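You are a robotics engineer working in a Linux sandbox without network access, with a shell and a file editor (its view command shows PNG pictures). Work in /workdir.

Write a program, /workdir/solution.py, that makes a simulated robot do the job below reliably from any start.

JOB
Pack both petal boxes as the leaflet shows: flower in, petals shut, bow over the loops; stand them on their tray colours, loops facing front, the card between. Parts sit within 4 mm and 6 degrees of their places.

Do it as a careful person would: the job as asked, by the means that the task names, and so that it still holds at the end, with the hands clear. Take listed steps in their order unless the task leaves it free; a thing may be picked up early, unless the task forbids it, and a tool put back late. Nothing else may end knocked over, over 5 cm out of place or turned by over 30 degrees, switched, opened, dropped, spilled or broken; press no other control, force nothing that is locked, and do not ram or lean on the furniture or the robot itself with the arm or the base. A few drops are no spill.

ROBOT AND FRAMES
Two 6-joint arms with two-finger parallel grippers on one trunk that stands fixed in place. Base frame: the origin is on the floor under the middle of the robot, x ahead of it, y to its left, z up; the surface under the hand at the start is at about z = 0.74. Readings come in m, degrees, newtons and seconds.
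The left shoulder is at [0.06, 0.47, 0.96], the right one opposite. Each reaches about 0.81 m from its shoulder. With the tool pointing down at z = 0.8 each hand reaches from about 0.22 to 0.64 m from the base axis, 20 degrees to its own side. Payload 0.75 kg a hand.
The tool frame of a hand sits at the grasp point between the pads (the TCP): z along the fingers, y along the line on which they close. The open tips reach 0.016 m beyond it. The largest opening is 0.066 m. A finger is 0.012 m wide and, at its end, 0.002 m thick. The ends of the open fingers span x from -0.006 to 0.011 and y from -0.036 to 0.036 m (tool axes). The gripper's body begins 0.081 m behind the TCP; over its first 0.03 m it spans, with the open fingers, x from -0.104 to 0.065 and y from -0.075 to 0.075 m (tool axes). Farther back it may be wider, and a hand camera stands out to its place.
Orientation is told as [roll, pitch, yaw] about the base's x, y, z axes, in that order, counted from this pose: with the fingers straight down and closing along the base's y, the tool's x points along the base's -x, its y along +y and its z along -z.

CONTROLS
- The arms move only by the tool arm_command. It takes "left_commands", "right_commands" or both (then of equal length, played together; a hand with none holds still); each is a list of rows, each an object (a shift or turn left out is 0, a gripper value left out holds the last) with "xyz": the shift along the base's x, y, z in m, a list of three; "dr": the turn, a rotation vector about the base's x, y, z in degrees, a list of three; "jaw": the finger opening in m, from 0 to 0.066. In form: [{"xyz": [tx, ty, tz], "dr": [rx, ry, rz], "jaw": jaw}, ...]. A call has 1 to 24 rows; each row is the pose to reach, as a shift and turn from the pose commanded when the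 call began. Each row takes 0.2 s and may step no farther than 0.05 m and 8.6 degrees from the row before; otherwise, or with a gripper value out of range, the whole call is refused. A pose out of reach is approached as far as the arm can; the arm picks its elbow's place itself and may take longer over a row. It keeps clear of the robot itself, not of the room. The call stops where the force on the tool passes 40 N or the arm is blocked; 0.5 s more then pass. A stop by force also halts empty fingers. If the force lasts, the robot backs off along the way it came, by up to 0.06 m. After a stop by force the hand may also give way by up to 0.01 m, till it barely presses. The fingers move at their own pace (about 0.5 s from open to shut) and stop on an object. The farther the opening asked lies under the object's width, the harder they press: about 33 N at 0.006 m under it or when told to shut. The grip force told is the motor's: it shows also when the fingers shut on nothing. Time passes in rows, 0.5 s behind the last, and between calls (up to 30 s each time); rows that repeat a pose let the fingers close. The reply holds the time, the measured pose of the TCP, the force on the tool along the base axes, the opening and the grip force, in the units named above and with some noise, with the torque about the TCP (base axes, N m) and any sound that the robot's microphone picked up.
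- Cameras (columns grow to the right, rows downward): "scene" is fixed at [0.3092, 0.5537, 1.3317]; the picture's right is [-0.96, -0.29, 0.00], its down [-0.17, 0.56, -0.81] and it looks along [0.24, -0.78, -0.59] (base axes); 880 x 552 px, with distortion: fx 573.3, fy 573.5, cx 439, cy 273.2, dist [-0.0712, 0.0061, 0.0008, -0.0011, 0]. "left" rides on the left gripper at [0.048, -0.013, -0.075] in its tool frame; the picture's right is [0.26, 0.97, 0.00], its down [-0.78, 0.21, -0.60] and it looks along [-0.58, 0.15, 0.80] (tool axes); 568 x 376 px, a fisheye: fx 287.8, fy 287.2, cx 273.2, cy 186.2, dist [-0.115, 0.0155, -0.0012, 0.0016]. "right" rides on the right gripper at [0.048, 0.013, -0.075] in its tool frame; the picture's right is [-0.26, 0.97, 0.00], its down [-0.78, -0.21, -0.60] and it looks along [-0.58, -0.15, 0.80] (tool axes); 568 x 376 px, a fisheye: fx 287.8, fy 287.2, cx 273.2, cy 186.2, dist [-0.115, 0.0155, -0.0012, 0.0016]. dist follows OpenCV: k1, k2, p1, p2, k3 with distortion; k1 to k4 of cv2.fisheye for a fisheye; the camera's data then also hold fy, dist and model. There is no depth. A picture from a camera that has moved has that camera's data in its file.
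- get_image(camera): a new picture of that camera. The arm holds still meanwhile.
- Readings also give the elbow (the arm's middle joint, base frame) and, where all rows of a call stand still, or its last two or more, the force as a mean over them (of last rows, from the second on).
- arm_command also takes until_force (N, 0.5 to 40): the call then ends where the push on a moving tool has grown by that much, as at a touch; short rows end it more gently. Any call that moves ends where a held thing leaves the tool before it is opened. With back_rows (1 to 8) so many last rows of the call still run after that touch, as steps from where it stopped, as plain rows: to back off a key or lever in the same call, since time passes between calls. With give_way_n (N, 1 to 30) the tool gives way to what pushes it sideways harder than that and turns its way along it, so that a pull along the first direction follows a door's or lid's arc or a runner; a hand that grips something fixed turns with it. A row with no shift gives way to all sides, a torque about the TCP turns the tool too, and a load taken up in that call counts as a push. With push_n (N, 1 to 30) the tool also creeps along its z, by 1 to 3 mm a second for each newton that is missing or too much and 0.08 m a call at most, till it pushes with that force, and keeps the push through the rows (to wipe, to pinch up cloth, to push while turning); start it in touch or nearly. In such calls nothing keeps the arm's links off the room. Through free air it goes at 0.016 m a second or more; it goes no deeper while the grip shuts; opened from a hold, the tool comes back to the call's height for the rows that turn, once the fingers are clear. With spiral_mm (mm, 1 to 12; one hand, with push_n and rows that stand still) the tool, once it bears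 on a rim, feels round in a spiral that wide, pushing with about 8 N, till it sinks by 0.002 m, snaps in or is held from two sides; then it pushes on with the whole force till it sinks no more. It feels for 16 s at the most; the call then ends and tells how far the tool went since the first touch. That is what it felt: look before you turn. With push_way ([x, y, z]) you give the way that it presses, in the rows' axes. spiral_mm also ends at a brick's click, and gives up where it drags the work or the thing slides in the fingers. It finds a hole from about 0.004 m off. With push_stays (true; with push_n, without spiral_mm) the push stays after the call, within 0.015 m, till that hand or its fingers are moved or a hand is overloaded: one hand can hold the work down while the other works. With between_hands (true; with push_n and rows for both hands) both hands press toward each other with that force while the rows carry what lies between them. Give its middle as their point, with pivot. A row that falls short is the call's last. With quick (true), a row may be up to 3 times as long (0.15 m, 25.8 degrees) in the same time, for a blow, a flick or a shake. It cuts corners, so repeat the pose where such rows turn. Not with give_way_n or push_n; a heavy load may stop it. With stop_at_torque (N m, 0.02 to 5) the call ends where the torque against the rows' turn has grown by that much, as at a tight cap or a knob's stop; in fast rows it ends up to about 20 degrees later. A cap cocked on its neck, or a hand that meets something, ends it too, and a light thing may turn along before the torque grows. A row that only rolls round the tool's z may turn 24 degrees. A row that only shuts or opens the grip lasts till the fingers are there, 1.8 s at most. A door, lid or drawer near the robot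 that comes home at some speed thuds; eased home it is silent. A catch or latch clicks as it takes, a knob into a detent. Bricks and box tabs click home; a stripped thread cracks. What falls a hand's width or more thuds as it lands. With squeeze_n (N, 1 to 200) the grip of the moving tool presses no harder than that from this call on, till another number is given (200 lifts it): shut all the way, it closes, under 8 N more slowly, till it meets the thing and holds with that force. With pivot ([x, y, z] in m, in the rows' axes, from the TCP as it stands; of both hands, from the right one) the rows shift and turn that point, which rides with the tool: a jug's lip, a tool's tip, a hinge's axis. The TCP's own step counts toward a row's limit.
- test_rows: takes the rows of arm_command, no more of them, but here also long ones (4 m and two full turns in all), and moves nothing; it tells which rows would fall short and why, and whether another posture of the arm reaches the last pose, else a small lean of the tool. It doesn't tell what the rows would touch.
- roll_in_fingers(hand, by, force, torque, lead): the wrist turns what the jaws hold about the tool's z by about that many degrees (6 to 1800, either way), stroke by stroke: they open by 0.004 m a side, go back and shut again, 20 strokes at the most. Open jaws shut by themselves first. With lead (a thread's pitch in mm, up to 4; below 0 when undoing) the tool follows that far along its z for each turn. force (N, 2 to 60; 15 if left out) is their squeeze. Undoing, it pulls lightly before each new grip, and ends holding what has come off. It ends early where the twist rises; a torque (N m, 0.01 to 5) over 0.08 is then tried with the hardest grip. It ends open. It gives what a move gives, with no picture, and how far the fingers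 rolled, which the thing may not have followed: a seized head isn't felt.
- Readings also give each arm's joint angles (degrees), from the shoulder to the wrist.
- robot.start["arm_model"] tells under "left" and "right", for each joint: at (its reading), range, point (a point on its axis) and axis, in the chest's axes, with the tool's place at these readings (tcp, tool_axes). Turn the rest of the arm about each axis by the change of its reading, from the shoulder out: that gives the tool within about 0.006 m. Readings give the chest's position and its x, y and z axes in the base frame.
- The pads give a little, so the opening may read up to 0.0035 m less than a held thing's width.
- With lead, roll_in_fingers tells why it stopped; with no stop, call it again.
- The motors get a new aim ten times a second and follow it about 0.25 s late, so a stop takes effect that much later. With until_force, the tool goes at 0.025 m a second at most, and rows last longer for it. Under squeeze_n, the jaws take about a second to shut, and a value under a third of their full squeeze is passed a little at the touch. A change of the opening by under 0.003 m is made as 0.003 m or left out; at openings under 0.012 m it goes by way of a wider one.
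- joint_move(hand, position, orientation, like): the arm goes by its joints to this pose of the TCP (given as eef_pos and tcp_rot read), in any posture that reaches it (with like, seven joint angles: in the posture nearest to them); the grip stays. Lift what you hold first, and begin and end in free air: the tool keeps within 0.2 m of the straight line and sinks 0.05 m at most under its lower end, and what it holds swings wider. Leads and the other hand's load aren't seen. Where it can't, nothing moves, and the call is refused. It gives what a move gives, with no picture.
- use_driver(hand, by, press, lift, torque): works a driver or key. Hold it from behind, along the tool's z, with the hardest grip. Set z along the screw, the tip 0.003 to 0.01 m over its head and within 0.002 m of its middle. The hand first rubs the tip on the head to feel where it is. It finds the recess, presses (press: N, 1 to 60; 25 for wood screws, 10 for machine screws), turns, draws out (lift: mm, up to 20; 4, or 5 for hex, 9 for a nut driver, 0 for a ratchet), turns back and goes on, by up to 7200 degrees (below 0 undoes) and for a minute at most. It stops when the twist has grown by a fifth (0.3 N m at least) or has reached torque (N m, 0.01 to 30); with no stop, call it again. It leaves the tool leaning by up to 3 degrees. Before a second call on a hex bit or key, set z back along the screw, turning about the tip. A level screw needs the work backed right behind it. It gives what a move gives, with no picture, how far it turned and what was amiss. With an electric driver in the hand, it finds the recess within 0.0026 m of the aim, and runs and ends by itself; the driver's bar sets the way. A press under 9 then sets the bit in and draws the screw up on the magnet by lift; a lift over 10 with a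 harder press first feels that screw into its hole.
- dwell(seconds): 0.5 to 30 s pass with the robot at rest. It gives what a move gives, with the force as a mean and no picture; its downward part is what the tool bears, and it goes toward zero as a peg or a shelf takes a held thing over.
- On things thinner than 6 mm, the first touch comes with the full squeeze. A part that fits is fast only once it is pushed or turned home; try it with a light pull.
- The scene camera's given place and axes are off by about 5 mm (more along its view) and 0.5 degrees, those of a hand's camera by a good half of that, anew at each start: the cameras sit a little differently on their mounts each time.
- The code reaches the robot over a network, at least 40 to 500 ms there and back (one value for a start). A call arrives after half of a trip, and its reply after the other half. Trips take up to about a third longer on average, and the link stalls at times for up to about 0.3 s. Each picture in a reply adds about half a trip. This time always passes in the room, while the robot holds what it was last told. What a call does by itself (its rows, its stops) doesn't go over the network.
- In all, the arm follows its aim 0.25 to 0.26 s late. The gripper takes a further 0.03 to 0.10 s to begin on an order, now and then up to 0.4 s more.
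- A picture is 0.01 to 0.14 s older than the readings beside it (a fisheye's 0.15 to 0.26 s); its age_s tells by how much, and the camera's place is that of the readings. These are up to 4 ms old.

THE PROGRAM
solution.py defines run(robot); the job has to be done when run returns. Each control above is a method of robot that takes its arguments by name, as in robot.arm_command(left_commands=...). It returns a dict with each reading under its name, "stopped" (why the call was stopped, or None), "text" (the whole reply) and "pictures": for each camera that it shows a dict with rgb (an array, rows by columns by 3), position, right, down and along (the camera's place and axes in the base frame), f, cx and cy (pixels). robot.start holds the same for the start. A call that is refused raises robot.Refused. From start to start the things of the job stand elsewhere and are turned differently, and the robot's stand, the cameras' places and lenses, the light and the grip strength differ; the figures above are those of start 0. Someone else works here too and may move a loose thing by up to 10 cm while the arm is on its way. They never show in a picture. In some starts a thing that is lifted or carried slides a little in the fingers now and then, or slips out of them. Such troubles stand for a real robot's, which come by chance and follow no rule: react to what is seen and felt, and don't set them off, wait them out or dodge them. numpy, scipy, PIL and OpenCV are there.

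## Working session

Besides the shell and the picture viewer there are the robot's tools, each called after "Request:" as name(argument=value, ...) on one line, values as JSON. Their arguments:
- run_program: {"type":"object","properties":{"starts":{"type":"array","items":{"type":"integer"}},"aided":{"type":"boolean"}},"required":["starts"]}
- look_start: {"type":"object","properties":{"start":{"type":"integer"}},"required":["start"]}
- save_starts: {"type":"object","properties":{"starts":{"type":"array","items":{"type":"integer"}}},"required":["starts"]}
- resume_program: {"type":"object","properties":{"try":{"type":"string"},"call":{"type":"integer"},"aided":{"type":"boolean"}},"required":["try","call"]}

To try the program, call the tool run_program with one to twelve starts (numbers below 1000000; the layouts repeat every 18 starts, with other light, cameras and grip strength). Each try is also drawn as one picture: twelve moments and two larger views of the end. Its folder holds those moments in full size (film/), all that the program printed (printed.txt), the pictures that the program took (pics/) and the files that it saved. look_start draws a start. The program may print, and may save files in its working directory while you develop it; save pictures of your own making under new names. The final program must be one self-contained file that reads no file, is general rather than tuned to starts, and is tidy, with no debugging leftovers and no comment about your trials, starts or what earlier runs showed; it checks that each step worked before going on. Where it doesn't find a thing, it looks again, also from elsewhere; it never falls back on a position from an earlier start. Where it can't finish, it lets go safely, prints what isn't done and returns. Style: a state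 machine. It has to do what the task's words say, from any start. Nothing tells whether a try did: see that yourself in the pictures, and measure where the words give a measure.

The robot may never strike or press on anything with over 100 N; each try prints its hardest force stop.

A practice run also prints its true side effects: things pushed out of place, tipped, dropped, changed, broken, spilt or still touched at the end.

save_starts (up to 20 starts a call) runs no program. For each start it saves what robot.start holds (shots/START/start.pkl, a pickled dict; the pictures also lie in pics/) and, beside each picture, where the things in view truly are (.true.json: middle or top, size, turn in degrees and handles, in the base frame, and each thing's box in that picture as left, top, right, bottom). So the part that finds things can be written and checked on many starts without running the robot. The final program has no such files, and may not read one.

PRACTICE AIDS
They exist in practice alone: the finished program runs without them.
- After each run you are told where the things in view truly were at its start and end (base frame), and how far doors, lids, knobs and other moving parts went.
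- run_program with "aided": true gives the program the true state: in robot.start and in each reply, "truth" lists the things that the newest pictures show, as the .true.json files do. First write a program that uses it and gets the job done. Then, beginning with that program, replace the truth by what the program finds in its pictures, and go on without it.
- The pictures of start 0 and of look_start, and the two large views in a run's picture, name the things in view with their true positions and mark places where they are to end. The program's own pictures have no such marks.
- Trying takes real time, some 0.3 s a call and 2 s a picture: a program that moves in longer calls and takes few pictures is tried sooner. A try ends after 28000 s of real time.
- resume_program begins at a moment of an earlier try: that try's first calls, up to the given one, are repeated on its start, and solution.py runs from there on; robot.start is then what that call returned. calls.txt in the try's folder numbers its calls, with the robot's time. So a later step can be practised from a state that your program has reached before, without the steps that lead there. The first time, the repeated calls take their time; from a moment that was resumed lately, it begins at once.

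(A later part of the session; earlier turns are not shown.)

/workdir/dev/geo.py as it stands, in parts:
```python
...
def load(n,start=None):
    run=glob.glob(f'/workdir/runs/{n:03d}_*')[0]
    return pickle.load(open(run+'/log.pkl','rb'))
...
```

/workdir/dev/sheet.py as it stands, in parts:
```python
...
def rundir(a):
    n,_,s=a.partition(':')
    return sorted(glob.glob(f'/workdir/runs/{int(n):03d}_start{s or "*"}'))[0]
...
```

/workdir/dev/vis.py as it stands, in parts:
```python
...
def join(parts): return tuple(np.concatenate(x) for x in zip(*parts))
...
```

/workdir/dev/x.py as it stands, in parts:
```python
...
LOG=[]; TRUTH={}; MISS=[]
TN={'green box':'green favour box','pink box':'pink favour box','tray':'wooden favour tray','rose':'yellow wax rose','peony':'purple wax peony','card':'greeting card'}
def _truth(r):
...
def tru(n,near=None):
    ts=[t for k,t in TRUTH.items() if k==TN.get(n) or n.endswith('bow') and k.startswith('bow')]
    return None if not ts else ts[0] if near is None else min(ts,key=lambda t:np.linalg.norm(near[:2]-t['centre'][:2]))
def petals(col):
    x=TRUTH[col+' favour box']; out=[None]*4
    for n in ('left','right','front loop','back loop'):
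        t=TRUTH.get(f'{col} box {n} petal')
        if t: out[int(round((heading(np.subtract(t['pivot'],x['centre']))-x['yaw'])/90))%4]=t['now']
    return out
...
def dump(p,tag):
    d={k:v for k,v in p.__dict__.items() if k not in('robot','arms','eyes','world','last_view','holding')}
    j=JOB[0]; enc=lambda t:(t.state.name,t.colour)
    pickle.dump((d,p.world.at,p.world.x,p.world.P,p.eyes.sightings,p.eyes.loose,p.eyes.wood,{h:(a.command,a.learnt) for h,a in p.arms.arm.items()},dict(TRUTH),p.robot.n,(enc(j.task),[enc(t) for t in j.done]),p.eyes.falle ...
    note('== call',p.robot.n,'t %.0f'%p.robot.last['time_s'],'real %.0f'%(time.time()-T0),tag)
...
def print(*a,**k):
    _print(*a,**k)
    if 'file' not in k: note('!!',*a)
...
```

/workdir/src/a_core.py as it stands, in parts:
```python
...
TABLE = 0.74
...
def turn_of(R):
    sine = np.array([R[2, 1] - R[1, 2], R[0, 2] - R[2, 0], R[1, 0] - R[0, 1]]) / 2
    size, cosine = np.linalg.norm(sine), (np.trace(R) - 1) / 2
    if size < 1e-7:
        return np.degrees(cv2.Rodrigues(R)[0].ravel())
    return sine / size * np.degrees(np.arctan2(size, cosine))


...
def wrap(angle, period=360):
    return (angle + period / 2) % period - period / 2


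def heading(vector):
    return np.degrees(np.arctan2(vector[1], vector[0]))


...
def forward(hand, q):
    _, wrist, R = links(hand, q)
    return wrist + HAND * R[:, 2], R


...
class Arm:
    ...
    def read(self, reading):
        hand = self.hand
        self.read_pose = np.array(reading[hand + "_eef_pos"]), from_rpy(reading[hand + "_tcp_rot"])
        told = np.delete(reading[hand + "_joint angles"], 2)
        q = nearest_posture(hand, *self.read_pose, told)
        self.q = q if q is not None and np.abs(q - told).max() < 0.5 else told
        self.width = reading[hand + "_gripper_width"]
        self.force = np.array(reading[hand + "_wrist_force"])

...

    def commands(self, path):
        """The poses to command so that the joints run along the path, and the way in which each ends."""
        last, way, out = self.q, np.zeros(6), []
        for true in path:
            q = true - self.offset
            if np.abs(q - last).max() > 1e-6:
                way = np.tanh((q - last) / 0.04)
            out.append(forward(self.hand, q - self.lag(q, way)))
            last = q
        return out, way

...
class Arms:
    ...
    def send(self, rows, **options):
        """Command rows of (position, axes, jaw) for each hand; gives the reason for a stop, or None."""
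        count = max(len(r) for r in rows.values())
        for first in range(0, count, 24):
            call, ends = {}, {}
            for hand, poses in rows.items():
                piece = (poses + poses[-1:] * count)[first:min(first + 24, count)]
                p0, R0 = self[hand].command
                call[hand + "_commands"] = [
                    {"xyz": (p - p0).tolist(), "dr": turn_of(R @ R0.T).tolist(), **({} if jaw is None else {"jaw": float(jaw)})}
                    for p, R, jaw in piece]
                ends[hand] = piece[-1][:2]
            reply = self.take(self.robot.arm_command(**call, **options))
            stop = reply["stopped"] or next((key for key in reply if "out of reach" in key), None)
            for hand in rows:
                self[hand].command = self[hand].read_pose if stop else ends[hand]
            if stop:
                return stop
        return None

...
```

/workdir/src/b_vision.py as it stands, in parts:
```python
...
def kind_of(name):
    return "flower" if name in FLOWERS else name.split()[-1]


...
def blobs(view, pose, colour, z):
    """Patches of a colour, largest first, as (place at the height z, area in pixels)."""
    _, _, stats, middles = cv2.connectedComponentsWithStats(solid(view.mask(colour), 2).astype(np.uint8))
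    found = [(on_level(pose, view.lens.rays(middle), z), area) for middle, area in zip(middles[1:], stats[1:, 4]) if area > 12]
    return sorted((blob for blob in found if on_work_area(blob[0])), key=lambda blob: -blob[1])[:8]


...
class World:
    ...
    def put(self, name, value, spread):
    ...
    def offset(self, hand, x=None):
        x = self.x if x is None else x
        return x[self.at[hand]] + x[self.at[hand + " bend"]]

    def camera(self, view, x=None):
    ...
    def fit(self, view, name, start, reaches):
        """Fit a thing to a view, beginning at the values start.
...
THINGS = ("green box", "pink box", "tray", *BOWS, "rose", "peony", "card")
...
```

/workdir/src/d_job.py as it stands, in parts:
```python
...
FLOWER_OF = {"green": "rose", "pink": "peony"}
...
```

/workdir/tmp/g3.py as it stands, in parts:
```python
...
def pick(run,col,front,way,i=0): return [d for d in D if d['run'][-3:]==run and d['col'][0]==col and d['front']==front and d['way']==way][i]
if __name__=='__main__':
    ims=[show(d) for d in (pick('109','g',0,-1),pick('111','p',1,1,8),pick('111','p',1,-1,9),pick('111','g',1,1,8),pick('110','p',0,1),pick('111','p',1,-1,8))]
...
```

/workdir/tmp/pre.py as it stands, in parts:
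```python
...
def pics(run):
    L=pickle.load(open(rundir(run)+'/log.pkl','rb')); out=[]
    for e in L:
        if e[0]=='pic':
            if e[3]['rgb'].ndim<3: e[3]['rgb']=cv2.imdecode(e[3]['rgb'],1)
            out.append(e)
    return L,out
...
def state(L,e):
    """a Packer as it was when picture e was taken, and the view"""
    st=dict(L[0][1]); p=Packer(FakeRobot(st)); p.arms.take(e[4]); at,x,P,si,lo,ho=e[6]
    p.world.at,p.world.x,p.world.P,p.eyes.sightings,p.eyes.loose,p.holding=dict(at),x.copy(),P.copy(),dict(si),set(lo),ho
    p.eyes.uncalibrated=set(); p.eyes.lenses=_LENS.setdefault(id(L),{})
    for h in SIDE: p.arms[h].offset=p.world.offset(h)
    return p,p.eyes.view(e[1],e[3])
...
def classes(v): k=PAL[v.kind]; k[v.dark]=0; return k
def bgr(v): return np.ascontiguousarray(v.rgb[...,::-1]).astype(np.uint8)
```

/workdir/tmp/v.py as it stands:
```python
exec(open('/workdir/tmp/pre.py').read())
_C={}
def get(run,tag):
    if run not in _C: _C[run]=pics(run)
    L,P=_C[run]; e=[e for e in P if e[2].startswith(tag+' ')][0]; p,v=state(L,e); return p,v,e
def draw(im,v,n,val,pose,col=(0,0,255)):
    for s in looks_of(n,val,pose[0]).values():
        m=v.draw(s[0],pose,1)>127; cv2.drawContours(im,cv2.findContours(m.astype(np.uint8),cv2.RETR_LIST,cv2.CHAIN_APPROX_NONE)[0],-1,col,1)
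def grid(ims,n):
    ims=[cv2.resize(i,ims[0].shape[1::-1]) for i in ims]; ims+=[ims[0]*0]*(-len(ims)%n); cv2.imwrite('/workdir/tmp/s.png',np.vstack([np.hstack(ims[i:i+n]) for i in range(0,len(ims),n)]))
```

View /workdir/tmp/s.png

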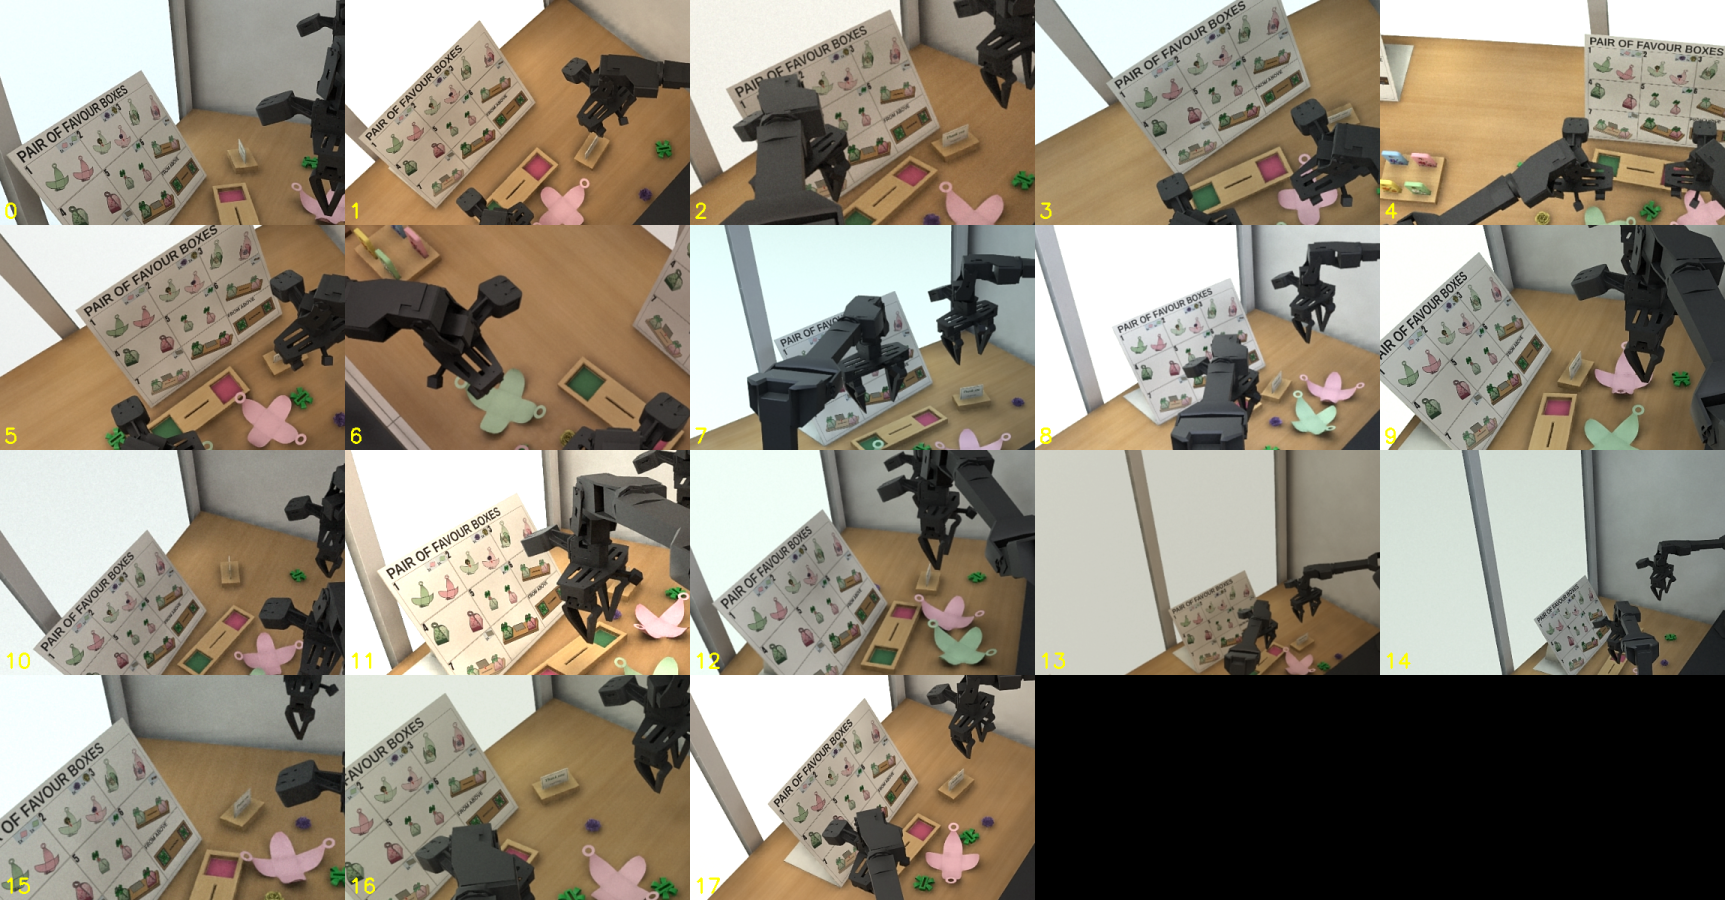

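```bash
cd /workdir; cat > tmp/a1.py <<'E'
exec(open('/workdir/tmp/v.py').read())
on_work_area=lambda p:0.15<p[0]<0.72 and 0.4<p[1]<0.62
for r in ['49:112','49:113','49:114','49:115','49:116','49:122']+[ '%s:%s'%(d.split('/')[-1][1:3],d.split('start')[-1]) for d in sorted(glob.glob('/workdir/runs/04[0-2]_*'))]:
    try: L,P=pics(r)
    except Exception as ex: continue
    out=[]
    for e in P[:6]:
        if e[1]=='left' and 'survey' in e[2]:
            p,v=state(L,e); out+=[tuple(np.round(b[0][:2]*1e3).astype(int).tolist()) for b in blobs(v,p.world.camera(v),'rose',TABLE+0.02) if b[1]>100]
    print(r,out)
E
python3 tmp/a1.py; for s in 113 116 122; do echo == $s; grep -B5 '^!! FLOWER\|^!! CLEAR' runs/049_start$s/notes.txt | cut -c1-200; done
```

```text
49:112 [(304, 557), (300, 530), (300, 609)]
49:113 [(200, 591), (244, 579)]
49:114 [(271, 539), (297, 540), (296, 619)]
49:115 [(247, 568), (241, 582)]
49:116 [(317, 541), (294, 528), (294, 607)]
49:122 [(231, 544), (230, 615), (241, 578)]
40:9 []
41:9 []
42:108 [(416, 581), (279, 465), (279, 540), (408, 601), (296, 488), (296, 567)]
42:109 [(212, 581), (246, 583)]
42:110 [(266, 575), (237, 585)]
== 113
  c142 r peony: fit 59 sight 65 sur 0 [327.5 -95.8 831.9   0.1  -0.6   0.5] true [325 -92 840] yaw 83.0 tilt 0.0 
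  c151 r pink box: fit 57 sight 90 sur 8 [330.9 -91.1 759.7  88.4   0.2  -0.2  71.1  76.9  71.7  76.7] true [327 -90 756] yaw -92.0 tilt 0.0 [68.2, 68.2, 64.1, 72.7]
  c151 r pink box: fit 57 sight 90 sur 8 [330.9 -91.1 759.7  88.4   0.2  -0.2  71.1  76.9  71.7  76.7] true [327 -90 756] yaw -92.0 tilt 0.0 [68.2, 68.2, 64.1, 72.7]
  c151 r pink box: fit 58 sight 90 sur 8 [330.9 -91.1 759.7  88.4   0.2  -0.2  71.   76.9  71.7  76.7] true [327 -90 756] yaw -92.0 tilt 0.0 [68.2, 68.2, 64.1, 72.7]
  c151 r peony: fit 83 sight 100 sur 0 [330.4 -91.8 760.6   0.1   0.1  -0.2] true [327 -88 767] yaw 83.0 tilt 0.0 
!! FLOWER: the peony does not show in its box
--
== call 156 t 246 real 355 CLEAR  -> FETCH_TRAY
== call 156 t 246 real 355 FETCH_TRAY  -> FLOWER
  c158 r peony: fit 83 sight 100 sur 0 [330.4 -91.6 760.5   0.1   0.1  -0.2] true [327 -88 767] yaw 83.0 tilt 0.0 
  c164 r pink box: fit 64 sight 55 sur 2 [331.5 -90.1 759.5  88.5   0.2  -0.3  71.5  76.7  71.8  76.7] true [326 -90 756] yaw -91.0 tilt 1.0 [64.9, 74.7, 59.3, 71.2]
  c164 r peony: fit 42 sight 73 sur 1 [332.1 -88.6 785.1  -0.3  -0.   -0.1] true [328 -87 791] yaw 82.0 tilt 0.0 
!! FLOWER: the peony does not show in the fingers
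== 116
  c113 l green box: fit 100 sight 100 sur 5 [354.1  85.5 759.9 -96.2   1.2   0.3  71.2  73.   74.8  74.8] true [352  87 757] yaw -95.0 tilt 1.0 [71.1, 72.0, 74.0, 74.5]
  c113 l tray: fit 92 sight 100 sur 0 [345.3  -4.9 740.1 -96.6  -0.1  -0. ] true [345  -3 749] yaw -96.0 tilt 0.0 
== call 113 t 218 real 307 SET_OUT green -> FLOWER
  c115 l rose: fit 30 sight 100 sur 1 [291.4 530.1 739.9   0.    0.   -0. ] true [252 259 755] yaw 107.0 tilt 0.0 
  c115 l rose: fit 27 sight 100 sur 1 [291.6 528.5 739.9   0.    0.   -0. ] true [252 259 755] yaw 107.0 tilt 0.0 
!! FLOWER: the rose is not where it was
== 122
  c114 l green box: fit 88 sight 58 sur 5 [337.4  91.3 760.  -89.9  -0.5  -0.1  71.3  62.5  71.5  72.3] true [337  87 756] yaw -91.0 tilt 1.0 [69.1, 61.9, 69.6, 71.8]
  c114 l rose: fit 88 sight 93 sur 2 [339.   91.9 786.6   0.2  -0.1  -0.1] true [341  91 800] yaw 27.0 tilt 0.0 
  c123 l green box: fit 48 sight 91 sur 14 [336.9  91.4 760.1 -90.1  -0.6  -0.1  71.1  62.6  71.7  72.4] true [337  87 756] yaw -91.0 tilt 1.0 [68.8, 61.7, 69.2, 71.8]
  c123 l green box: fit 49 sight 91 sur 15 [336.9  91.4 760.1 -90.1  -0.6  -0.1  71.1  62.6  71.7  72.4] true [337  87 756] yaw -91.0 tilt 1.0 [68.8, 61.7, 69.2, 71.8]
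  c123 l rose: fit 93 sight 100 sur 0 [336.   93.5 760.   -0.2   0.1   0.1] true [337  93 771] yaw 26.0 tilt 1.0 
!! FLOWER: the rose does not show in its box
--
  c198 r pink box: fit 63 sight 86 sur 10 [334.4 -93.7 760.2  88.7   0.7   0.   68.5  73.   69.9  60.6] true [332 -90 756] yaw 88.0 tilt 1.0 [64.0, 71.8, 64.3, 61.7]
  c198 r peony: fit 89 sight 100 sur 1 [337.1 -94.3 761.3  -0.1  -0.   -0. ] true [337 -91 767] yaw 72.0 tilt 1.0 
  c200 r peony: fit 90 sight 100 sur 0 [337.1 -94.5 761.3  -0.1  -0.   -0. ] true [337 -91 767] yaw 72.0 tilt 1.0 
  c206 r pink box: fit 58 sight 62 sur 4 [333.7 -92.9 760.1  88.7   0.7   0.1  68.2  72.7  69.7  60.7] true [332 -91 756] yaw 88.0 tilt 0.0 [62.5, 70.7, 63.6, 72.3]
  c206 r peony: fit 47 sight 58 sur 0 [334.1 -93.9 785.4  -0.1   0.1  -0.1] true [335 -94 792] yaw 74.0 tilt 0.0 
!! FLOWER: the peony does not show in the fingers
--
== call 230 t 368 real 502 CLEAR  -> FETCH_TRAY
== call 230 t 368 real 502 FETCH_TRAY  -> FLOWER
  c232 r peony: fit 97 sight 100 sur 0 [337.7 -93.  754.3  -0.1   0.    0. ] true [337 -94 767] yaw 74.0 tilt 0.0 
  c238 r pink box: fit 69 sight 53 sur 6 [333.4 -92.6 760.   88.9   0.7   0.1  68.3  72.8  69.9  60.7] true [331 -89 756] yaw 88.0 tilt 0.0 [62.0, 73.2, 63.2, 79.6]
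  c238 r peony: fit 8 sight 52 sur 0 [337.8 -97.3 787.2  -0.3  -0.1  -0.2] true [344 -97 801] yaw 74.0 tilt 2.0 
!! FLOWER: the peony does not show in the fingers
== call 238 t 377 real 517 FLOWER pink -> RECOVER
== call 248 t 392 real 535 RECOVER  -> SURVEY
== call 253 t 399 real 546 SURVEY  -> CLEAR
!! CLEAR: cannot clear away: peony
```

```bash
cd /workdir; cat > tmp/a1.py <<'E'
exec(open('/workdir/tmp/v.py').read())
ims=[]
for r,c,ns in (('49:113','c151',['pink box','peony']),('49:113','c164',['pink box']),('49:122','c123',['green box','rose']),('49:122','c206',['pink box'])):
    p,v,e=get(r,c); a=bgr(v); b=classes(v)
    for n in ns: draw(b,v,n,p.world[n],p.world.camera(v))
    ims+=[a,b]
grid([ims[i] for i in (0,2,1,3,4,6,5,7)],2)
im=cv2.imread('/workdir/tmp/s.png'); cv2.imwrite('/workdir/tmp/s.png',np.hstack([im[:752],im[752:]])[:, :] if 0 else im)
E
python3 tmp/a1.py
```

```text
(no output)
```

View /workdir/tmp/s.png

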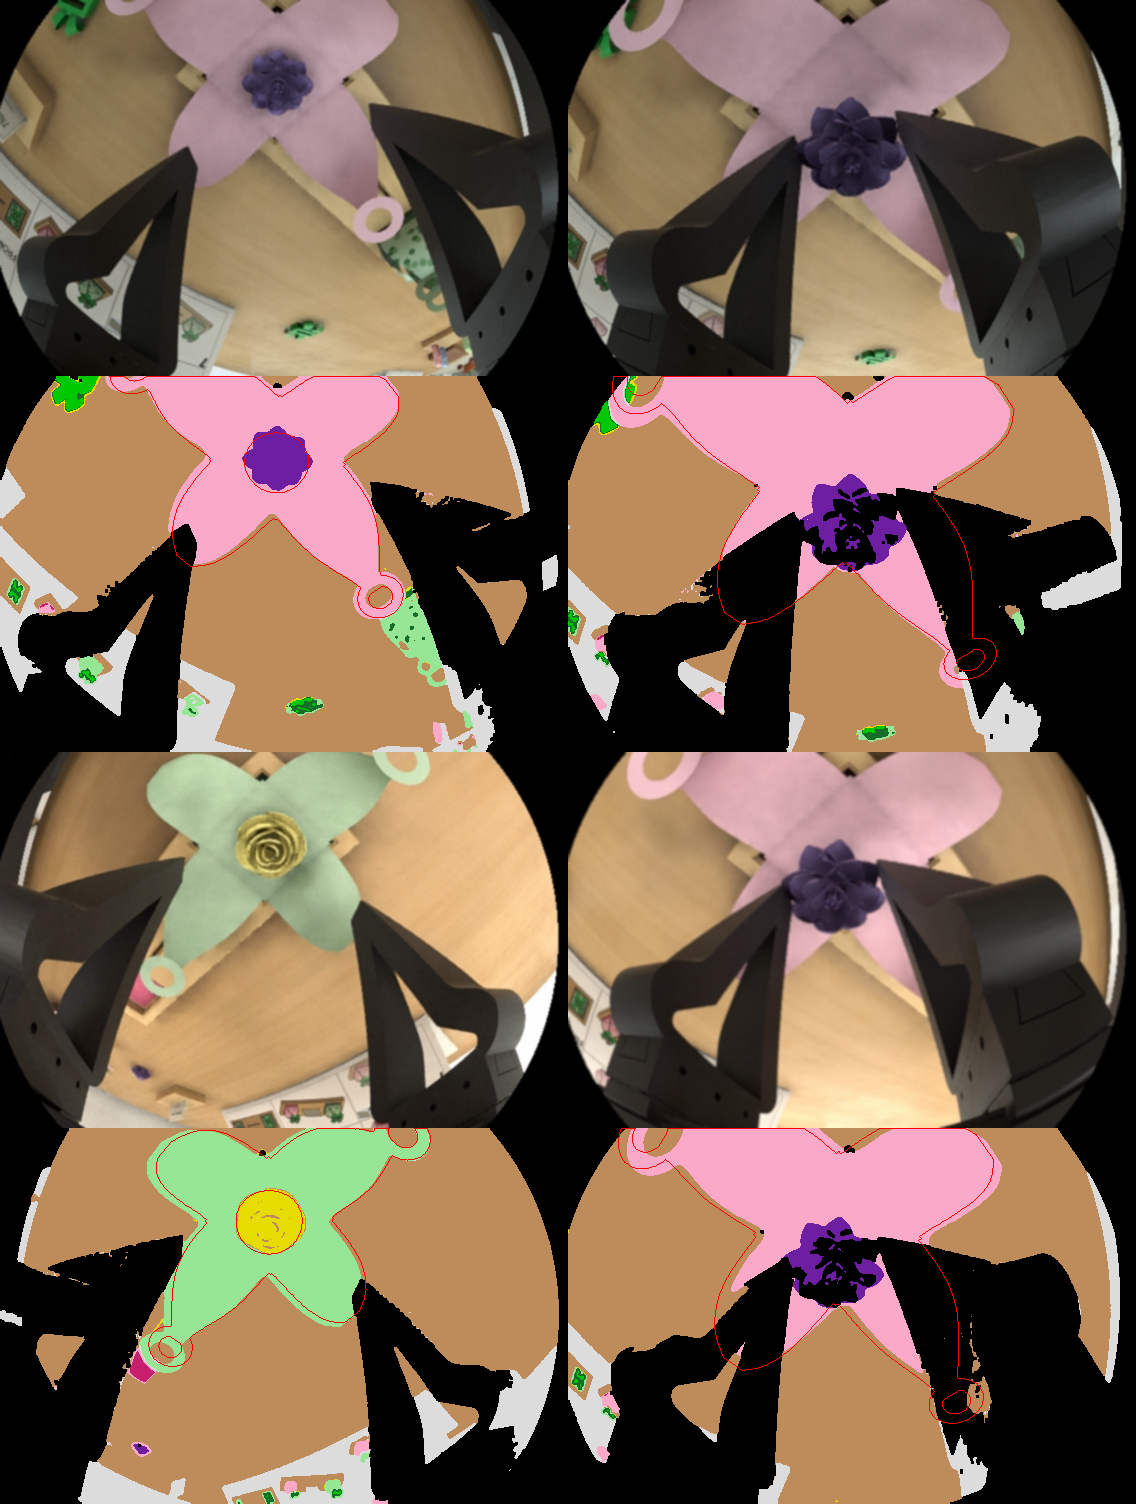

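```bash
cd /workdir; cat > tmp/a2.py <<'E'
exec(open('/workdir/tmp/v.py').read())
import re
for r in sys.argv[1:]:
    L=pickle.load(open(rundir(r)+'/log.pkl','rb')); marks={int(m.group(1)):m.group(2) for m in re.finditer(r'== call (\d+) t \d+ real \d+ (\w+ ?\w*)',open(rundir(r)+'/notes.txt').read())}
    T={}; out={'green':[],'pink':[]}; last={}
    for e in L:
        if e[0]=='move': T.update({t['name']:t for t in e[1].get('truth',[])}); n=e[4]
        elif e[0]=='pic': T.update(e[5]); n=int(e[2].split()[0][1:])
        else: continue
        for c,f in FLOWER_OF.items():
            if TN[f] in T and c+' favour box' in T:
                d=np.round(np.subtract(T[TN[f]]['centre'],T[c+' favour box']['centre'])*1e3).astype(int)
                if np.abs(d[:2]).max()<9 and n in marks and marks[n].split()[0] in('FLOWER','SINK','SHUT','STAND','RESHUT','TIGHTEN') and (len(marks[n].split())<2 or marks[n].split()[1]==c): out[c].append('%s(%d,%d)'%(marks[n].split()[0][:5],d[0],d[1]))
    for c in out: print(r,c,' '.join(out[c]))
E
python3 tmp/a2.py 49:113 49:114 49:115 49:116 49:122;  for s in 113 122; do echo == $s; grep -B9 '^!! BOW' runs/049_start$s/notes.txt | cut -c1-200; done
```

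```text
49:113 green FLOWE(0,0) SINK(0,-1) SHUT(1,-1) SHUT(0,-1) SHUT(0,-1)
49:113 pink FLOWE(0,2) FLOWE(2,3) FLOWE(-2,1) SINK(0,4) SHUT(1,4) SHUT(1,4) SHUT(2,4)
49:114 green FLOWE(-2,1) SINK(-1,0) SHUT(-1,1) STAND(0,1) RESHU(1,1)
49:114 pink FLOWE(1,-2) SINK(2,-4) SHUT(0,-3) STAND(4,1) RESHU(3,0)
49:115 green FLOWE(1,0) SINK(1,0) SHUT(0,0) STAND(1,0) RESHU(1,0)
49:115 pink FLOWE(0,0) SINK(2,3) SHUT(2,2) STAND(-3,2) RESHU(-2,3)
49:116 green FLOWE(-2,0) SINK(-1,0) SHUT(-2,0) SHUT(-2,0) SHUT(-2,0) STAND(0,3) RESHU(0,3)
49:116 pink FLOWE(0,1) SINK(1,2) SHUT(2,2) SHUT(2,2) SHUT(2,2) STAND(-2,3) RESHU(-1,3)
49:122 green FLOWE(0,6) FLOWE(1,0) SINK(3,-1) SHUT(2,-1)
49:122 pink FLOWE(3,-3) FLOWE(-2,0) SINK(-1,3) SHUT(0,2)
== 113
  G c220 t338 p [5.8 5.4] true [0.4, 5.8, 1.1, 5.4] yaw -95.0 84.7 tray [0.326, -0.001] -91.0 hand [329.7 -95.1 784. ] card 0 fl [1. 4.]
== call 221 t 340 real 491 SHUT  -> BOW
  c224 l first bow: fit 99 sight 97 sur 0 [542.7 184.1 740.1   4.9   0.   -0. ] true [537 184 746] yaw 5.0 tilt 0.0 
  c231 l green box: fit 88 sight 69 sur 1 [332.5  89.  746.  -87.2   0.    0.    0.2   6.5   0.    5.1] true [327  89 746] yaw -87.0 tilt 0.0 [0.6, 6.2, 0.9, 4.9]
  c231 l first bow: fit 98 sight 79 sur 2 [332.7  59.8 845.4 -87.6  -1.7   0.6] true [327  57 852] yaw -87.0 tilt 0.0 
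  c240 l green box: fit 9 sight 55 sur 1 [332.7  89.1 746.  -87.2   0.    0.    0.2   6.9   0.    5.2] true [328  88 746] yaw -89.0 tilt 0.0 [-0.0, 8.0, 9.4, 11.2]
  c240 l green box: fit 7 sight 56 sur 0 [332.6  89.  746.  -87.2   0.    0.    0.2   6.8   0.    5.3] true [328  88 746] yaw -89.0 tilt 0.0 [-0.0, 8.0, 9.4, 11.2]
  c240 l green box: fit 12 sight 53 sur 1 [332.7  89.1 746.  -87.3   0.    0.    0.2   6.9   0.    5.1] true [328  88 746] yaw -89.0 tilt 0.0 [-0.0, 8.0, 9.4, 11.2]
  c240 l first bow: fit 17 sight 80 sur 1 [331.   89.2 801.7 -88.    0.   -0. ] true [326  84 828] yaw -79.0 tilt 61.0 
!! BOW: the bow does not sit on the green box
== 122
  c306 l first bow: fit 96 sight 98 sur 1 [241.6 183.8 739.8  73.1   0.1  -0. ] true [244 182 746] yaw -108.0 tilt 0.0 
  c316 l first bow: fit 90 sight 100 sur 0 [299.8 299.2 740.   69.4   0.    0. ] true [302 296 746] yaw -111.0 tilt 0.0 
  c318 l first bow: fit 94 sight 97 sur 1 [299.1 298.6 740.   68.5  -0.    0. ] true [302 296 746] yaw -111.0 tilt 0.0 
  c325 l green box: fit 86 sight 63 sur 1 [332.6  91.  746.  -86.9   0.   -0.    0.    5.8   0.    5.9] true [333  90 746] yaw -87.0 tilt 0.0 [1.1, 5.6, 0.8, 5.8]
  c325 l first bow: fit 97 sight 86 sur 1 [333.7  65.5 849.4  91.9  -1.4   1.2] true [334  61 855] yaw -87.0 tilt 0.0 
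  c333 l green box: fit 44 sight 57 sur 2 [332.4  91.  746.  -86.9   0.   -0.    0.    6.   -0.    6.3] true [334  89 746] yaw -88.0 tilt 0.0 [-0.0, 3.0, 4.8, 11.3]
  c333 l green box: fit 44 sight 59 sur 2 [332.4  91.  746.  -86.9   0.   -0.    0.    6.   -0.    6.3] true [334  89 746] yaw -88.0 tilt 0.0 [-0.0, 3.0, 4.8, 11.3]
  c333 l green box: fit 44 sight 59 sur 2 [332.4  91.  746.  -86.9   0.   -0.    0.    6.   -0.    6.3] true [334  89 746] yaw -88.0 tilt 0.0 [-0.0, 3.0, 4.8, 11.3]
  c333 l first bow: fit 22 sight 85 sur 0 [333.9  91.6 802.5  93.8   0.2  -0.5] true [334  85 828] yaw -86.0 tilt 61.0 
!! BOW: the bow does not sit on the green box
```

```bash
cd /workdir; cat > tmp/tr.py <<'E'
exec(open('/workdir/tmp/v.py').read())
r,a,b=sys.argv[1],int(sys.argv[2]),int(sys.argv[3]); hand=sys.argv[4]; names=sys.argv[5:]
L=pickle.load(open(rundir(r)+'/log.pkl','rb'))
for e in L:
    if e[0]=='move' and a<=e[4]<=b:
        m=e[1]; rows=e[3].get(hand+'_commands',[])
        s='c%d t%.1f n%d %s p%s rpy%s w%.1f F%s'%(e[4],m['time_s'],len(rows),{k:v for k,v in e[3].items() if 'commands' not in k} or '',np.round(np.multiply(m[hand+'_eef_pos'],1e3),1),m[hand+'_tcp_rot'],m[hand+'_gripper_width']*1e3,m[hand+'_wrist_force'])
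        ts=[t for t in m.get('truth',[]) if any(n in t['name'] for n in names) and 'petal' not in t['name'] and np.linalg.norm(np.subtract(t['centre'],m[hand+'_eef_pos']))<0.13]
        print(s,*['| %s y%d t%d'%(np.round(np.multiply(t['centre'],1e3)).astype(int),t['yaw'],t.get('tilt',0)) for t in ts])
E
python3 tmp/tr.py 49:113 226 240 left bow 'green fav'; python3 tmp/tr.py 49:122 320 333 left bow 'green fav'
cat > tmp/a1.py <<'E'
exec(open('/workdir/tmp/v.py').read())
ims=[]
for r,c in (('49:113','c231'),('49:113','c240'),('49:122','c325'),('49:122','c333')):
    p,v,e=get(r,c); a=bgr(v); ims+=[a]
grid(ims,2)
E
python3 tmp/a1.py
```

```text
c226 t352.6 n4  p[538.  189.8 756.6] rpy[-0.4, -9.9, 9.6] w59.8 F[-6.8, 4.5, 2.4] | [537 184 746] y5 t0
c227 t354.5 n1 {'squeeze_n': 8} p[541.4 188.9 756.6] rpy[-0.6, -10.4, 9.8] w40.5 F[1.5, -1.1, 1.9] | [537 183 746] y5 t0
c228 t356.9 n9  p[542.3 188.1 863.8] rpy[-0.8, -10.6, 9.7] w40.5 F[0.2, -0.9, -4.6] | [539 183 854] y5 t0
c229 t360.7 n16  p[327.7  88.9 863.9] rpy[-3.1, -11.3, -82.0] w40.5 F[5.9, -6.3, -3.4] | [327  89 746] y-87 t0 | [325  86 853] y-87 t0
c230 t361.7 n2  p[329.6  60.1 862.7] rpy[-3.1, -11.2, -82.3] w40.5 F[-4.4, 6.0, 0.4] | [327  89 746] y-87 t0 | [327  57 852] y-87 t0
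c232 t363.0 n2  p[329.6  89.3 860.2] rpy[-2.4, -9.6, -82.5] w40.5 F[6.3, -6.6, -2.4] | [327  89 746] y-87 t0 | [328  86 849] y-87 t2
c233 t363.9 n2  p[330.3  90.4 852.5] rpy[-2.1, -9.4, -82.1] w40.5 F[0.8, -0.4, 3.6] | [327  89 746] y-87 t0 | [328  87 842] y-87 t2
c234 t364.9 n2  p[329.5  87.8 855.2] rpy[-2.5, -9.6, -81.5] w40.5 F[-0.8, 1.4, -4.5] | [327  89 746] y-87 t0 | [327  85 844] y-86 t2
c235 t365.9 n2  p[329.4  88.8 853.7] rpy[-2.2, -9.5, -81.9] w40.5 F[1.0, -1.4, -1.8] | [327  89 746] y-87 t0 | [327  86 843] y-87 t2
c236 t368.9 n10  p[329.1  89.  818.4] rpy[-2.5, -9.5, -82.0] w37.6 F[0.3, -0.4, 4.8] | [328  88 746] y-89 t0 | [326  83 828] y-81 t62
c237 t369.7 n1  p[328.8  89.4 818. ] rpy[-2.5, -9.5, -81.9] w58.6 F[-0.5, 0.1, 2.7] | [328  88 746] y-89 t0 | [326  84 828] y-79 t61
c238 t370.9 n3  p[328.3  93.6 848. ] rpy[-2.4, -9.6, -82.1] w58.6 F[0.2, -0.1, -5.0] | [328  88 746] y-89 t0 | [326  84 828] y-79 t61
c239 t371.9 n2 {'squeeze_n': 200} p[328.  100.4 887.6] rpy[-2.6, -9.8, -82.0] w65.9 F[-0.2, -0.8, -4.2] | [326  84 828] y-79 t61
c320 t503.4 n4  p[300.  291.2 758.9] rpy[1.1, -1.1, -110.5] w60.1 F[-1.0, 1.5, 2.8] | [302 296 746] y-111 t0
c321 t505.6 n1 {'squeeze_n': 8} p[299.3 291.2 757.4] rpy[0.9, -0.9, -110.5] w40.3 F[-2.0, 2.3, 0.6] | [302 296 746] y-111 t0
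c322 t508.1 n10  p[298.4 290.2 867.1] rpy[0.7, -1.5, -111.1] w40.3 F[0.6, 0.3, -5.5] | [302 297 856] y-111 t0
c323 t510.7 n10  p[331.9  84.  866. ] rpy[-0.6, -1.5, -87.1] w40.3 F[-3.4, 5.7, 0.3] | [333  90 746] y-87 t0 | [334  91 855] y-87 t0
c324 t511.6 n2  p[332.2  54.4 865.6] rpy[-0.7, -1.5, -87.5] w40.3 F[-3.4, 7.1, -0.4] | [333  90 746] y-87 t0 | [334  61 855] y-87 t0
c326 t512.8 n2  p[332.1  79.5 860.7] rpy[0.5, -0.1, -86.1] w40.3 F[5.4, -7.2, -1.7] | [333  90 746] y-87 t0 | [334  87 850] y-86 t2
c327 t513.7 n2  p[330.3  79.6 851.7] rpy[0.5, 0.0, -86.0] w40.3 F[0.5, -0.8, 3.0] | [333  90 746] y-87 t0 | [332  87 841] y-86 t2
c328 t514.7 n2  p[330.6  79.  852.9] rpy[0.6, 0.0, -86.0] w40.3 F[2.2, -2.1, -4.8] | [333  90 746] y-87 t0 | [333  86 842] y-86 t2
c329 t517.7 n10  p[332.   79.8 818.2] rpy[0.6, 0.1, -86.0] w37.6 F[1.1, -1.9, 6.7] | [334  89 746] y-88 t0 | [334  84 828] y-86 t62
c330 t519.5 n1  p[332.   79.9 818.4] rpy[0.6, 0.1, -86.0] w58.4 F[-0.1, 1.2, -0.3] | [334  89 746] y-88 t0 | [334  85 828] y-86 t61
c331 t520.9 n4  p[333.   77.8 848.6] rpy[0.6, -0.2, -86.3] w58.4 F[0.2, -0.1, -5.0] | [334  89 746] y-88 t0 | [334  85 828] y-86 t61
c332 t521.8 n2 {'squeeze_n': 200} p[331.8  75.2 891. ] rpy[0.7, -0.2, -86.2] w65.3 F[-0.1, -0.2, -4.1] | [334  85 828] y-86 t61
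```

View /workdir/tmp/s.png

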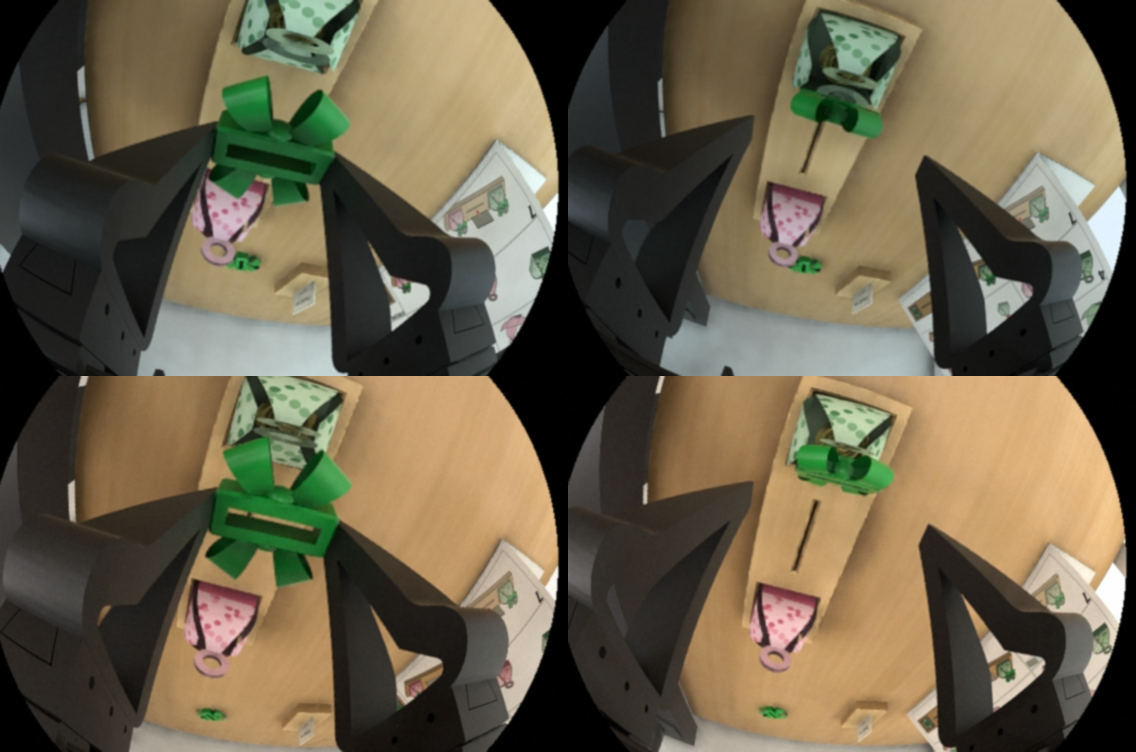

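```bash
cd /workdir; cat > tmp/camtruth.py <<'E'
exec(open('/workdir/tmp/v.py').read())
def tvals(T,n,est):
    t=tru(T,n,est)
    if t is None or t.get('tilt',0)>1: return None
    k=kind_of(n); c=np.array(t['centre'],float); v=est.copy(); yaw=est[3]+wrap(t['yaw']-est[3],180)
    if k=='flower' or k=='card' or np.linalg.norm(c[:2]-est[:2])>0.02: return None
    z={'tray':c[2]-0.009,'bow':c[2]-0.006,'box':c[2]}[k]
    if abs(z-TABLE)<0.0015: z=TABLE
    elif k=='bow': return None
    v[:6]=[c[0],c[1],z,yaw,0,0]; sp=[0.0003,0.0003,0.0001 if z==TABLE or abs(z-0.746)<1e-4 else 0.0004,0.3,0.1,0.1]
    if k=='box':
        if t['tilt']: sp[4:6]=0.8,0.8
        col=n.split()[0]; got=0
        for m in ('left','right','front loop','back loop'):
            u=T.get(f'{col} box {m} petal')
            if u: v[6+int(round((heading(np.subtract(u['pivot'],c))-yaw)/90))%4]=u['now']; got+=1
        sp+=[0.3 if got==4 else 2]*4
    return v,sp
def analyse(r):
    L,P=pics(r); out=[]
    for e in P:
        if e[1]=='scene': continue
        p,v=state(L,e); w=p.world; h=e[1]; est=w.offset(h); cam0=w.camera(v); mount=w[h+' mount']
        w.put(h,est,[1.5]*6); w.put(h+' bend',np.zeros(6),[1e-3]*6); w.put(h+' mount',mount,[1e-6]*3+[1e-3]*3); w.put('wobble',np.zeros(6),[1e-6]*3+[1e-3]*3)
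        names=[]; todo=[]
        for n in THINGS:
            if not p.eyes.sightings[n] or (p.holding and p.holding[1]==n): continue
            tv=tvals(e[5],n,w[n])
            if tv is None: continue
            d=(tv[0][:3]-cam0[0]); 
            if d@cam0[1][:,2]<0.4*np.linalg.norm(d) or np.linalg.norm(d)>0.45: continue
            todo.append((np.linalg.norm(d),n,tv))
        for _,n,tv in sorted(todo,key=lambda a:a[0]):
            w.put(n,*tv)
            try: f=w.fit(v,n,tv[0],(24,16,10,6,4,3,3))
            except Exception: continue
            if f.fitting>0.75 and f.in_sight>0.4 and f.surprise<40: w.x,w.P=f.x,f.P; names.append(n)
        if not names: continue
        off=w.offset(h); A=forward(h,v.q+est); B=forward(h,v.q+off); i=w.at[h]; C=w.P[np.ix_(i,i)]
        J=np.transpose([np.r_[(forward(h,v.q+off+1e-3*k)[0]-B[0])*1e3,B[1].T@turn_of(forward(h,v.q+off+1e-3*k)[1]@B[1].T)]/1e-3 for k in np.eye(6)])
        out.append(dict(tag=e[2],hand=h,q=v.q,est=est,off=off,C=C,names=names,dp=(A[0]-B[0])*1e3,dr=B[1].T@turn_of(A[1]@B[1].T),sig=np.sqrt(np.diag(J@C@J.T)),mount=mount))
    return out
if __name__=='__main__':
    for r in sys.argv[1:]:
        o=analyse(r); pickle.dump(o,open('/workdir/tmp/ct_%s.pkl'%r.replace(':','_'),'wb'))
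E
time (python3 tmp/camtruth.py 49:122 49:114 49:116 & python3 tmp/camtruth.py 49:113 49:115 49:112; wait); python3 - <<'E'
import pickle,numpy as np
np.set_printoptions(precision=1,suppress=True,linewidth=200)
for o in pickle.load(open('/workdir/tmp/ct_49_122.pkl','rb')):
    if o['hand']=='left': print(o['tag'][:9],np.round(o['q']).astype(int),len(o['names']),'dp',o['dp'],'dr',o['dr'],'sig',o['sig'][3:5],'off',o['off'],'est',o['est'])
E
```

```text
c5 survey [60  9 87  0 84 45] 3 dp [-2.4 -5.1  1.4] dr [ 1.8  0.5 -0.3] sig [0.3 0.3] off [ 0.1  0.   0.2 -1.6  0.7  0. ] est [0. 0. 0. 0. 0. 0.]
c7 survey [ 43   8  89   6  67 -18] 3 dp [2.  4.2 1.3] dr [ 0.2 -0.  -0.1] sig [0.3 0.2] off [ 0.7  0.3 -0.2 -1.9  0.9  0.7] est [-0.1  0.  -0.1 -1.4  1.1 -0.1]
c9 survey [23 25 63  1 91 38] 1 dp [ 0.3  3.  -1.5] dr [-0.1  0.4 -0.7] sig [0.6 0.7] off [ 0.4 -0.  -0.3 -1.6  1.1 -0.1] est [ 0.   0.  -0.1 -1.5  1.2  0.2]
c11 surve [ 14  23  66   2  89 -91] 1 dp [-0.5  3.8 -1.6] dr [ 0.2 -0.  -0.3] sig [0.4 0.5] off [ 0.5  0.2 -0.6 -1.5  1.3  0.3] est [ 0.1  0.  -0.1 -1.5  1.1  0.2]
c23 look [ 32  12 115  12  39  56] 2 dp [-0.5  2.4  1. ] dr [ 0.2 -0.  -0.5] sig [0.4 0.5] off [ 0.5  0.6 -0.7 -1.8  1.3  0.4] est [ 0.2  0.1 -0.2 -1.5  1.2  0.4]
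c33 look [  5  -2 135  22  47  -9] 1 dp [-2.2  3.2  3.1] dr [ 0.2 -0.  -0.1] sig [0.4 0.5] off [ 0.9  1.  -0.5 -1.6  0.5  1. ] est [ 0.2  0.1 -0.2 -1.6  1.2  0.4]
c74 look [  6  -3 135  22  47  -8] 1 dp [-2.6  1.9 -0.9] dr [ 0.   0.1 -0.2] sig [0.4 0.5] off [ 0.6  0.3 -0.6 -1.6  1.1  0.8] est [ 0.3  0.1 -0.  -1.6  1.1  0.5]
c89 look [ 42  51  45  12  95 -49] 2 dp [0.1 2.4 5.3] dr [ 0.2 -0.1 -0.8] sig [0.5 0.3] off [ 0.5  0.7 -0.3 -1.7  0.6 -0.1] est [ 0.2  0.1 -0.1 -1.6  1.1  0.5]
c97 check [ 60  21 113 -36  23  60] 2 dp [-10.1  -1.7   0.9] dr [0.6 0.2 0.4] sig [0.3 0.3] off [-0.7  0.8 -1.  -1.9  1.1  0.3] est [ 0.4  0.  -0.  -1.6  1.   0.7]
c106 look [ 64  16 120 -41  22  70] 1 dp [-0.6  5.   6.7] dr [-0.1 -0.2 -1.3] sig [0.6 0.3] off [ 0.   1.6 -1.3 -2.2  1.4  0.1] est [-0.2  0.  -0.3 -1.8  1.8  0.7]
c108 look [55 30 87  1 62 -6] 1 dp [-0.6  2.2 -4.9] dr [ 0.2  0.2 -0.7] sig [0.6 0.5] off [ 0.3 -0.  -1.  -1.7  2.   0.1] est [ 0.2  0.2 -0.3 -1.5  1.3  0.6]
c114 chec [53 35 89  1 56 -7] 1 dp [ 1.9  4.7 -0.2] dr [ 0.2  0.2 -1.1] sig [0.6 0.5] off [ 0.7  0.4 -0.8 -1.7  1.5  0.2] est [ 0.2  0.1 -0.2 -1.6  1.4  0.6]
c123 look [54 31 87  1 62 -7] 1 dp [-2.2  2.8  9.2] dr [ 0.4 -0.2 -0.9] sig [0.6 0.5] off [ 0.4  1.2 -0.9 -1.9  1.1  0.2] est [ 0.3 -0.4 -0.2 -1.4  1.7  0.7]
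c130 look [54 30 87  1 62 -7] 1 dp [-0.8  4.  -4.6] dr [ 0.2  0.5 -1. ] sig [0.6 0.5] off [ 0.5 -0.1 -1.  -1.7  1.7 -0. ] est [ 0.2  0.  -0.2 -1.6  1.4  0.6]
c136 chec [54 35 88  2 55 -7] 1 dp [0.1 0.8 1.8] dr [ 0.2 -0.4 -0.5] sig [0.4 0.4] off [ 0.4  0.5 -0.8 -1.8  1.8  0.4] est [ 0.2 -0.  -0.2 -1.6  1.4  0.6]
c142 look [54 30 86  2 62 -7] 1 dp [-0.   4.3  1.9] dr [ 0.1  0.1 -0.8] sig [0.4 0.4] off [ 0.4  0.5 -0.9 -1.8  1.7  0.4] est [ 0.  -0.2 -0.  -1.7  1.7  0.8]
c145 look [ 53  27  86   2  65 142] 2 dp [-0.5  1.6  0.5] dr [-0.1 -0.1 -0.5] sig [0.4 0.4] off [ 0.3  0.2 -0.4 -1.6  1.2  0.2] est [ 0.2 -0.1 -0.2 -1.6  1.3  0.6]
c150 look [ 53  27  90   4  60 141] 3 dp [1.  2.  3.9] dr [ 0.2 -0.2 -0.4] sig [0.3 0.3] off [ 0.2  0.1 -0.2 -1.5  1.   0.2] est [ 0.1 -0.3 -0.3 -1.8  1.6  0.6]
c219 surv [60 11 96  2 72 45] 2 dp [0.1 0.9 1.4] dr [-0.3  0.3 -0.3] sig [0.5 0.6] off [ 0.3 -0.1  0.2 -1.6  0.7  0.4] est [ 0.2 -0.1 -0.1 -1.6  1.4  0.6]
c221 surv [ 43  11  97   7  56 -20] 1 dp [-0.3  2.3  0.5] dr [ 0.2  0.1 -0.6] sig [0.5 0.5] off [ 0.5  0.2 -0.5 -1.8  1.3  0.4] est [ 0.2 -0.1 -0.2 -1.6  1.4  0.6]
c251 surv [60  9 88  1 82 64] 3 dp [-0.3  0.8  2. ] dr [-0.1  0.1 -0.5] sig [0.3 0.5] off [ 0.3  0.1  0.  -1.6  0.9  0.1] est [ 0.2 -0.1 -0.2 -1.6  1.4  0.6]
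c253 surv [45  8 89  0 66  5] 2 dp [-0.1  2.4 -0.1] dr [ 0.2  0.1 -0.6] sig [0.5 0.4] off [ 0.6  0.2 -0.5 -1.9  1.3  0.4] est [ 0.2 -0.1 -0.2 -1.6  1.4  0.6]
c290 look [ 53  28  87   2  64 142] 3 dp [-1.7  2.4 -4.9] dr [-0.2 -0.3 -0.2] sig [0.3 0.3] off [ 0.2 -0.1 -1.1 -1.5  2.   0.3] est [ 0.2 -0.  -0.2 -1.6  1.4  0.6]
c301 side [ 54  37  91   2  51 149] 1 dp [0.  1.1 5.7] dr [ 0.2 -0.  -0.1] sig [0.3 0.5] off [ 0.2  0.5 -0.6 -1.5  1.1  0.4] est [ 0.2 -0.4 -0.3 -1.7  1.6  0.6]
c306 look [ 52  21 111   9  58  28] 1 dp [-0.9  2.  -4.8] dr [-0.1  0.8 -1.1] sig [0.7 0.8] off [ 0.5 -0.7 -0.4 -2.   1.5  0.1] est [ 0.2 -0.1 -0.2 -1.6  1.4  0.6]
c316 look [ 32  16 119   5  56  11] 1 dp [-1.6  2.5  4.8] dr [ 0.   0.3 -0.6] sig [0.7 0.8] off [ 0.5  0.8 -0.4 -1.6  0.5  0.2] est [ 0.2 -0.1 -0.2 -1.6  1.4  0.6]
c318 look [ 36   7 131   1  41 -75] 1 dp [-2.6  1.   0.6] dr [0.3 0.1 0.6] sig [0.8 0.6] off [ 0.1  0.2 -0.5 -1.6  1.   1. ] est [ 0.2 -0.1 -0.2 -1.6  1.4  0.6]
c325 chec [ 56  33  78   1  67 -32] 2 dp [-2.  -0.8  1.5] dr [-0.2 -0.1  0.1] sig [0.5 0.4] off [-0.1  0.3 -0.5 -1.4  1.6  0.4] est [ 0.2 -0.1 -0.2 -1.6  1.4  0.6]
c333 look [ 56  29  82  -1  69 -30] 2 dp [-0.1  4.3  6.2] dr [-0.2  0.2 -0.2] sig [0.5 0.4] off [ 0.3  1.  -0.6 -1.5  0.9  0.4] est [ 0.1 -0.  -0.1 -1.8  1.5  0.6]
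real	0m43.520s
user	1m18.263s
sys	0m1.614s
```

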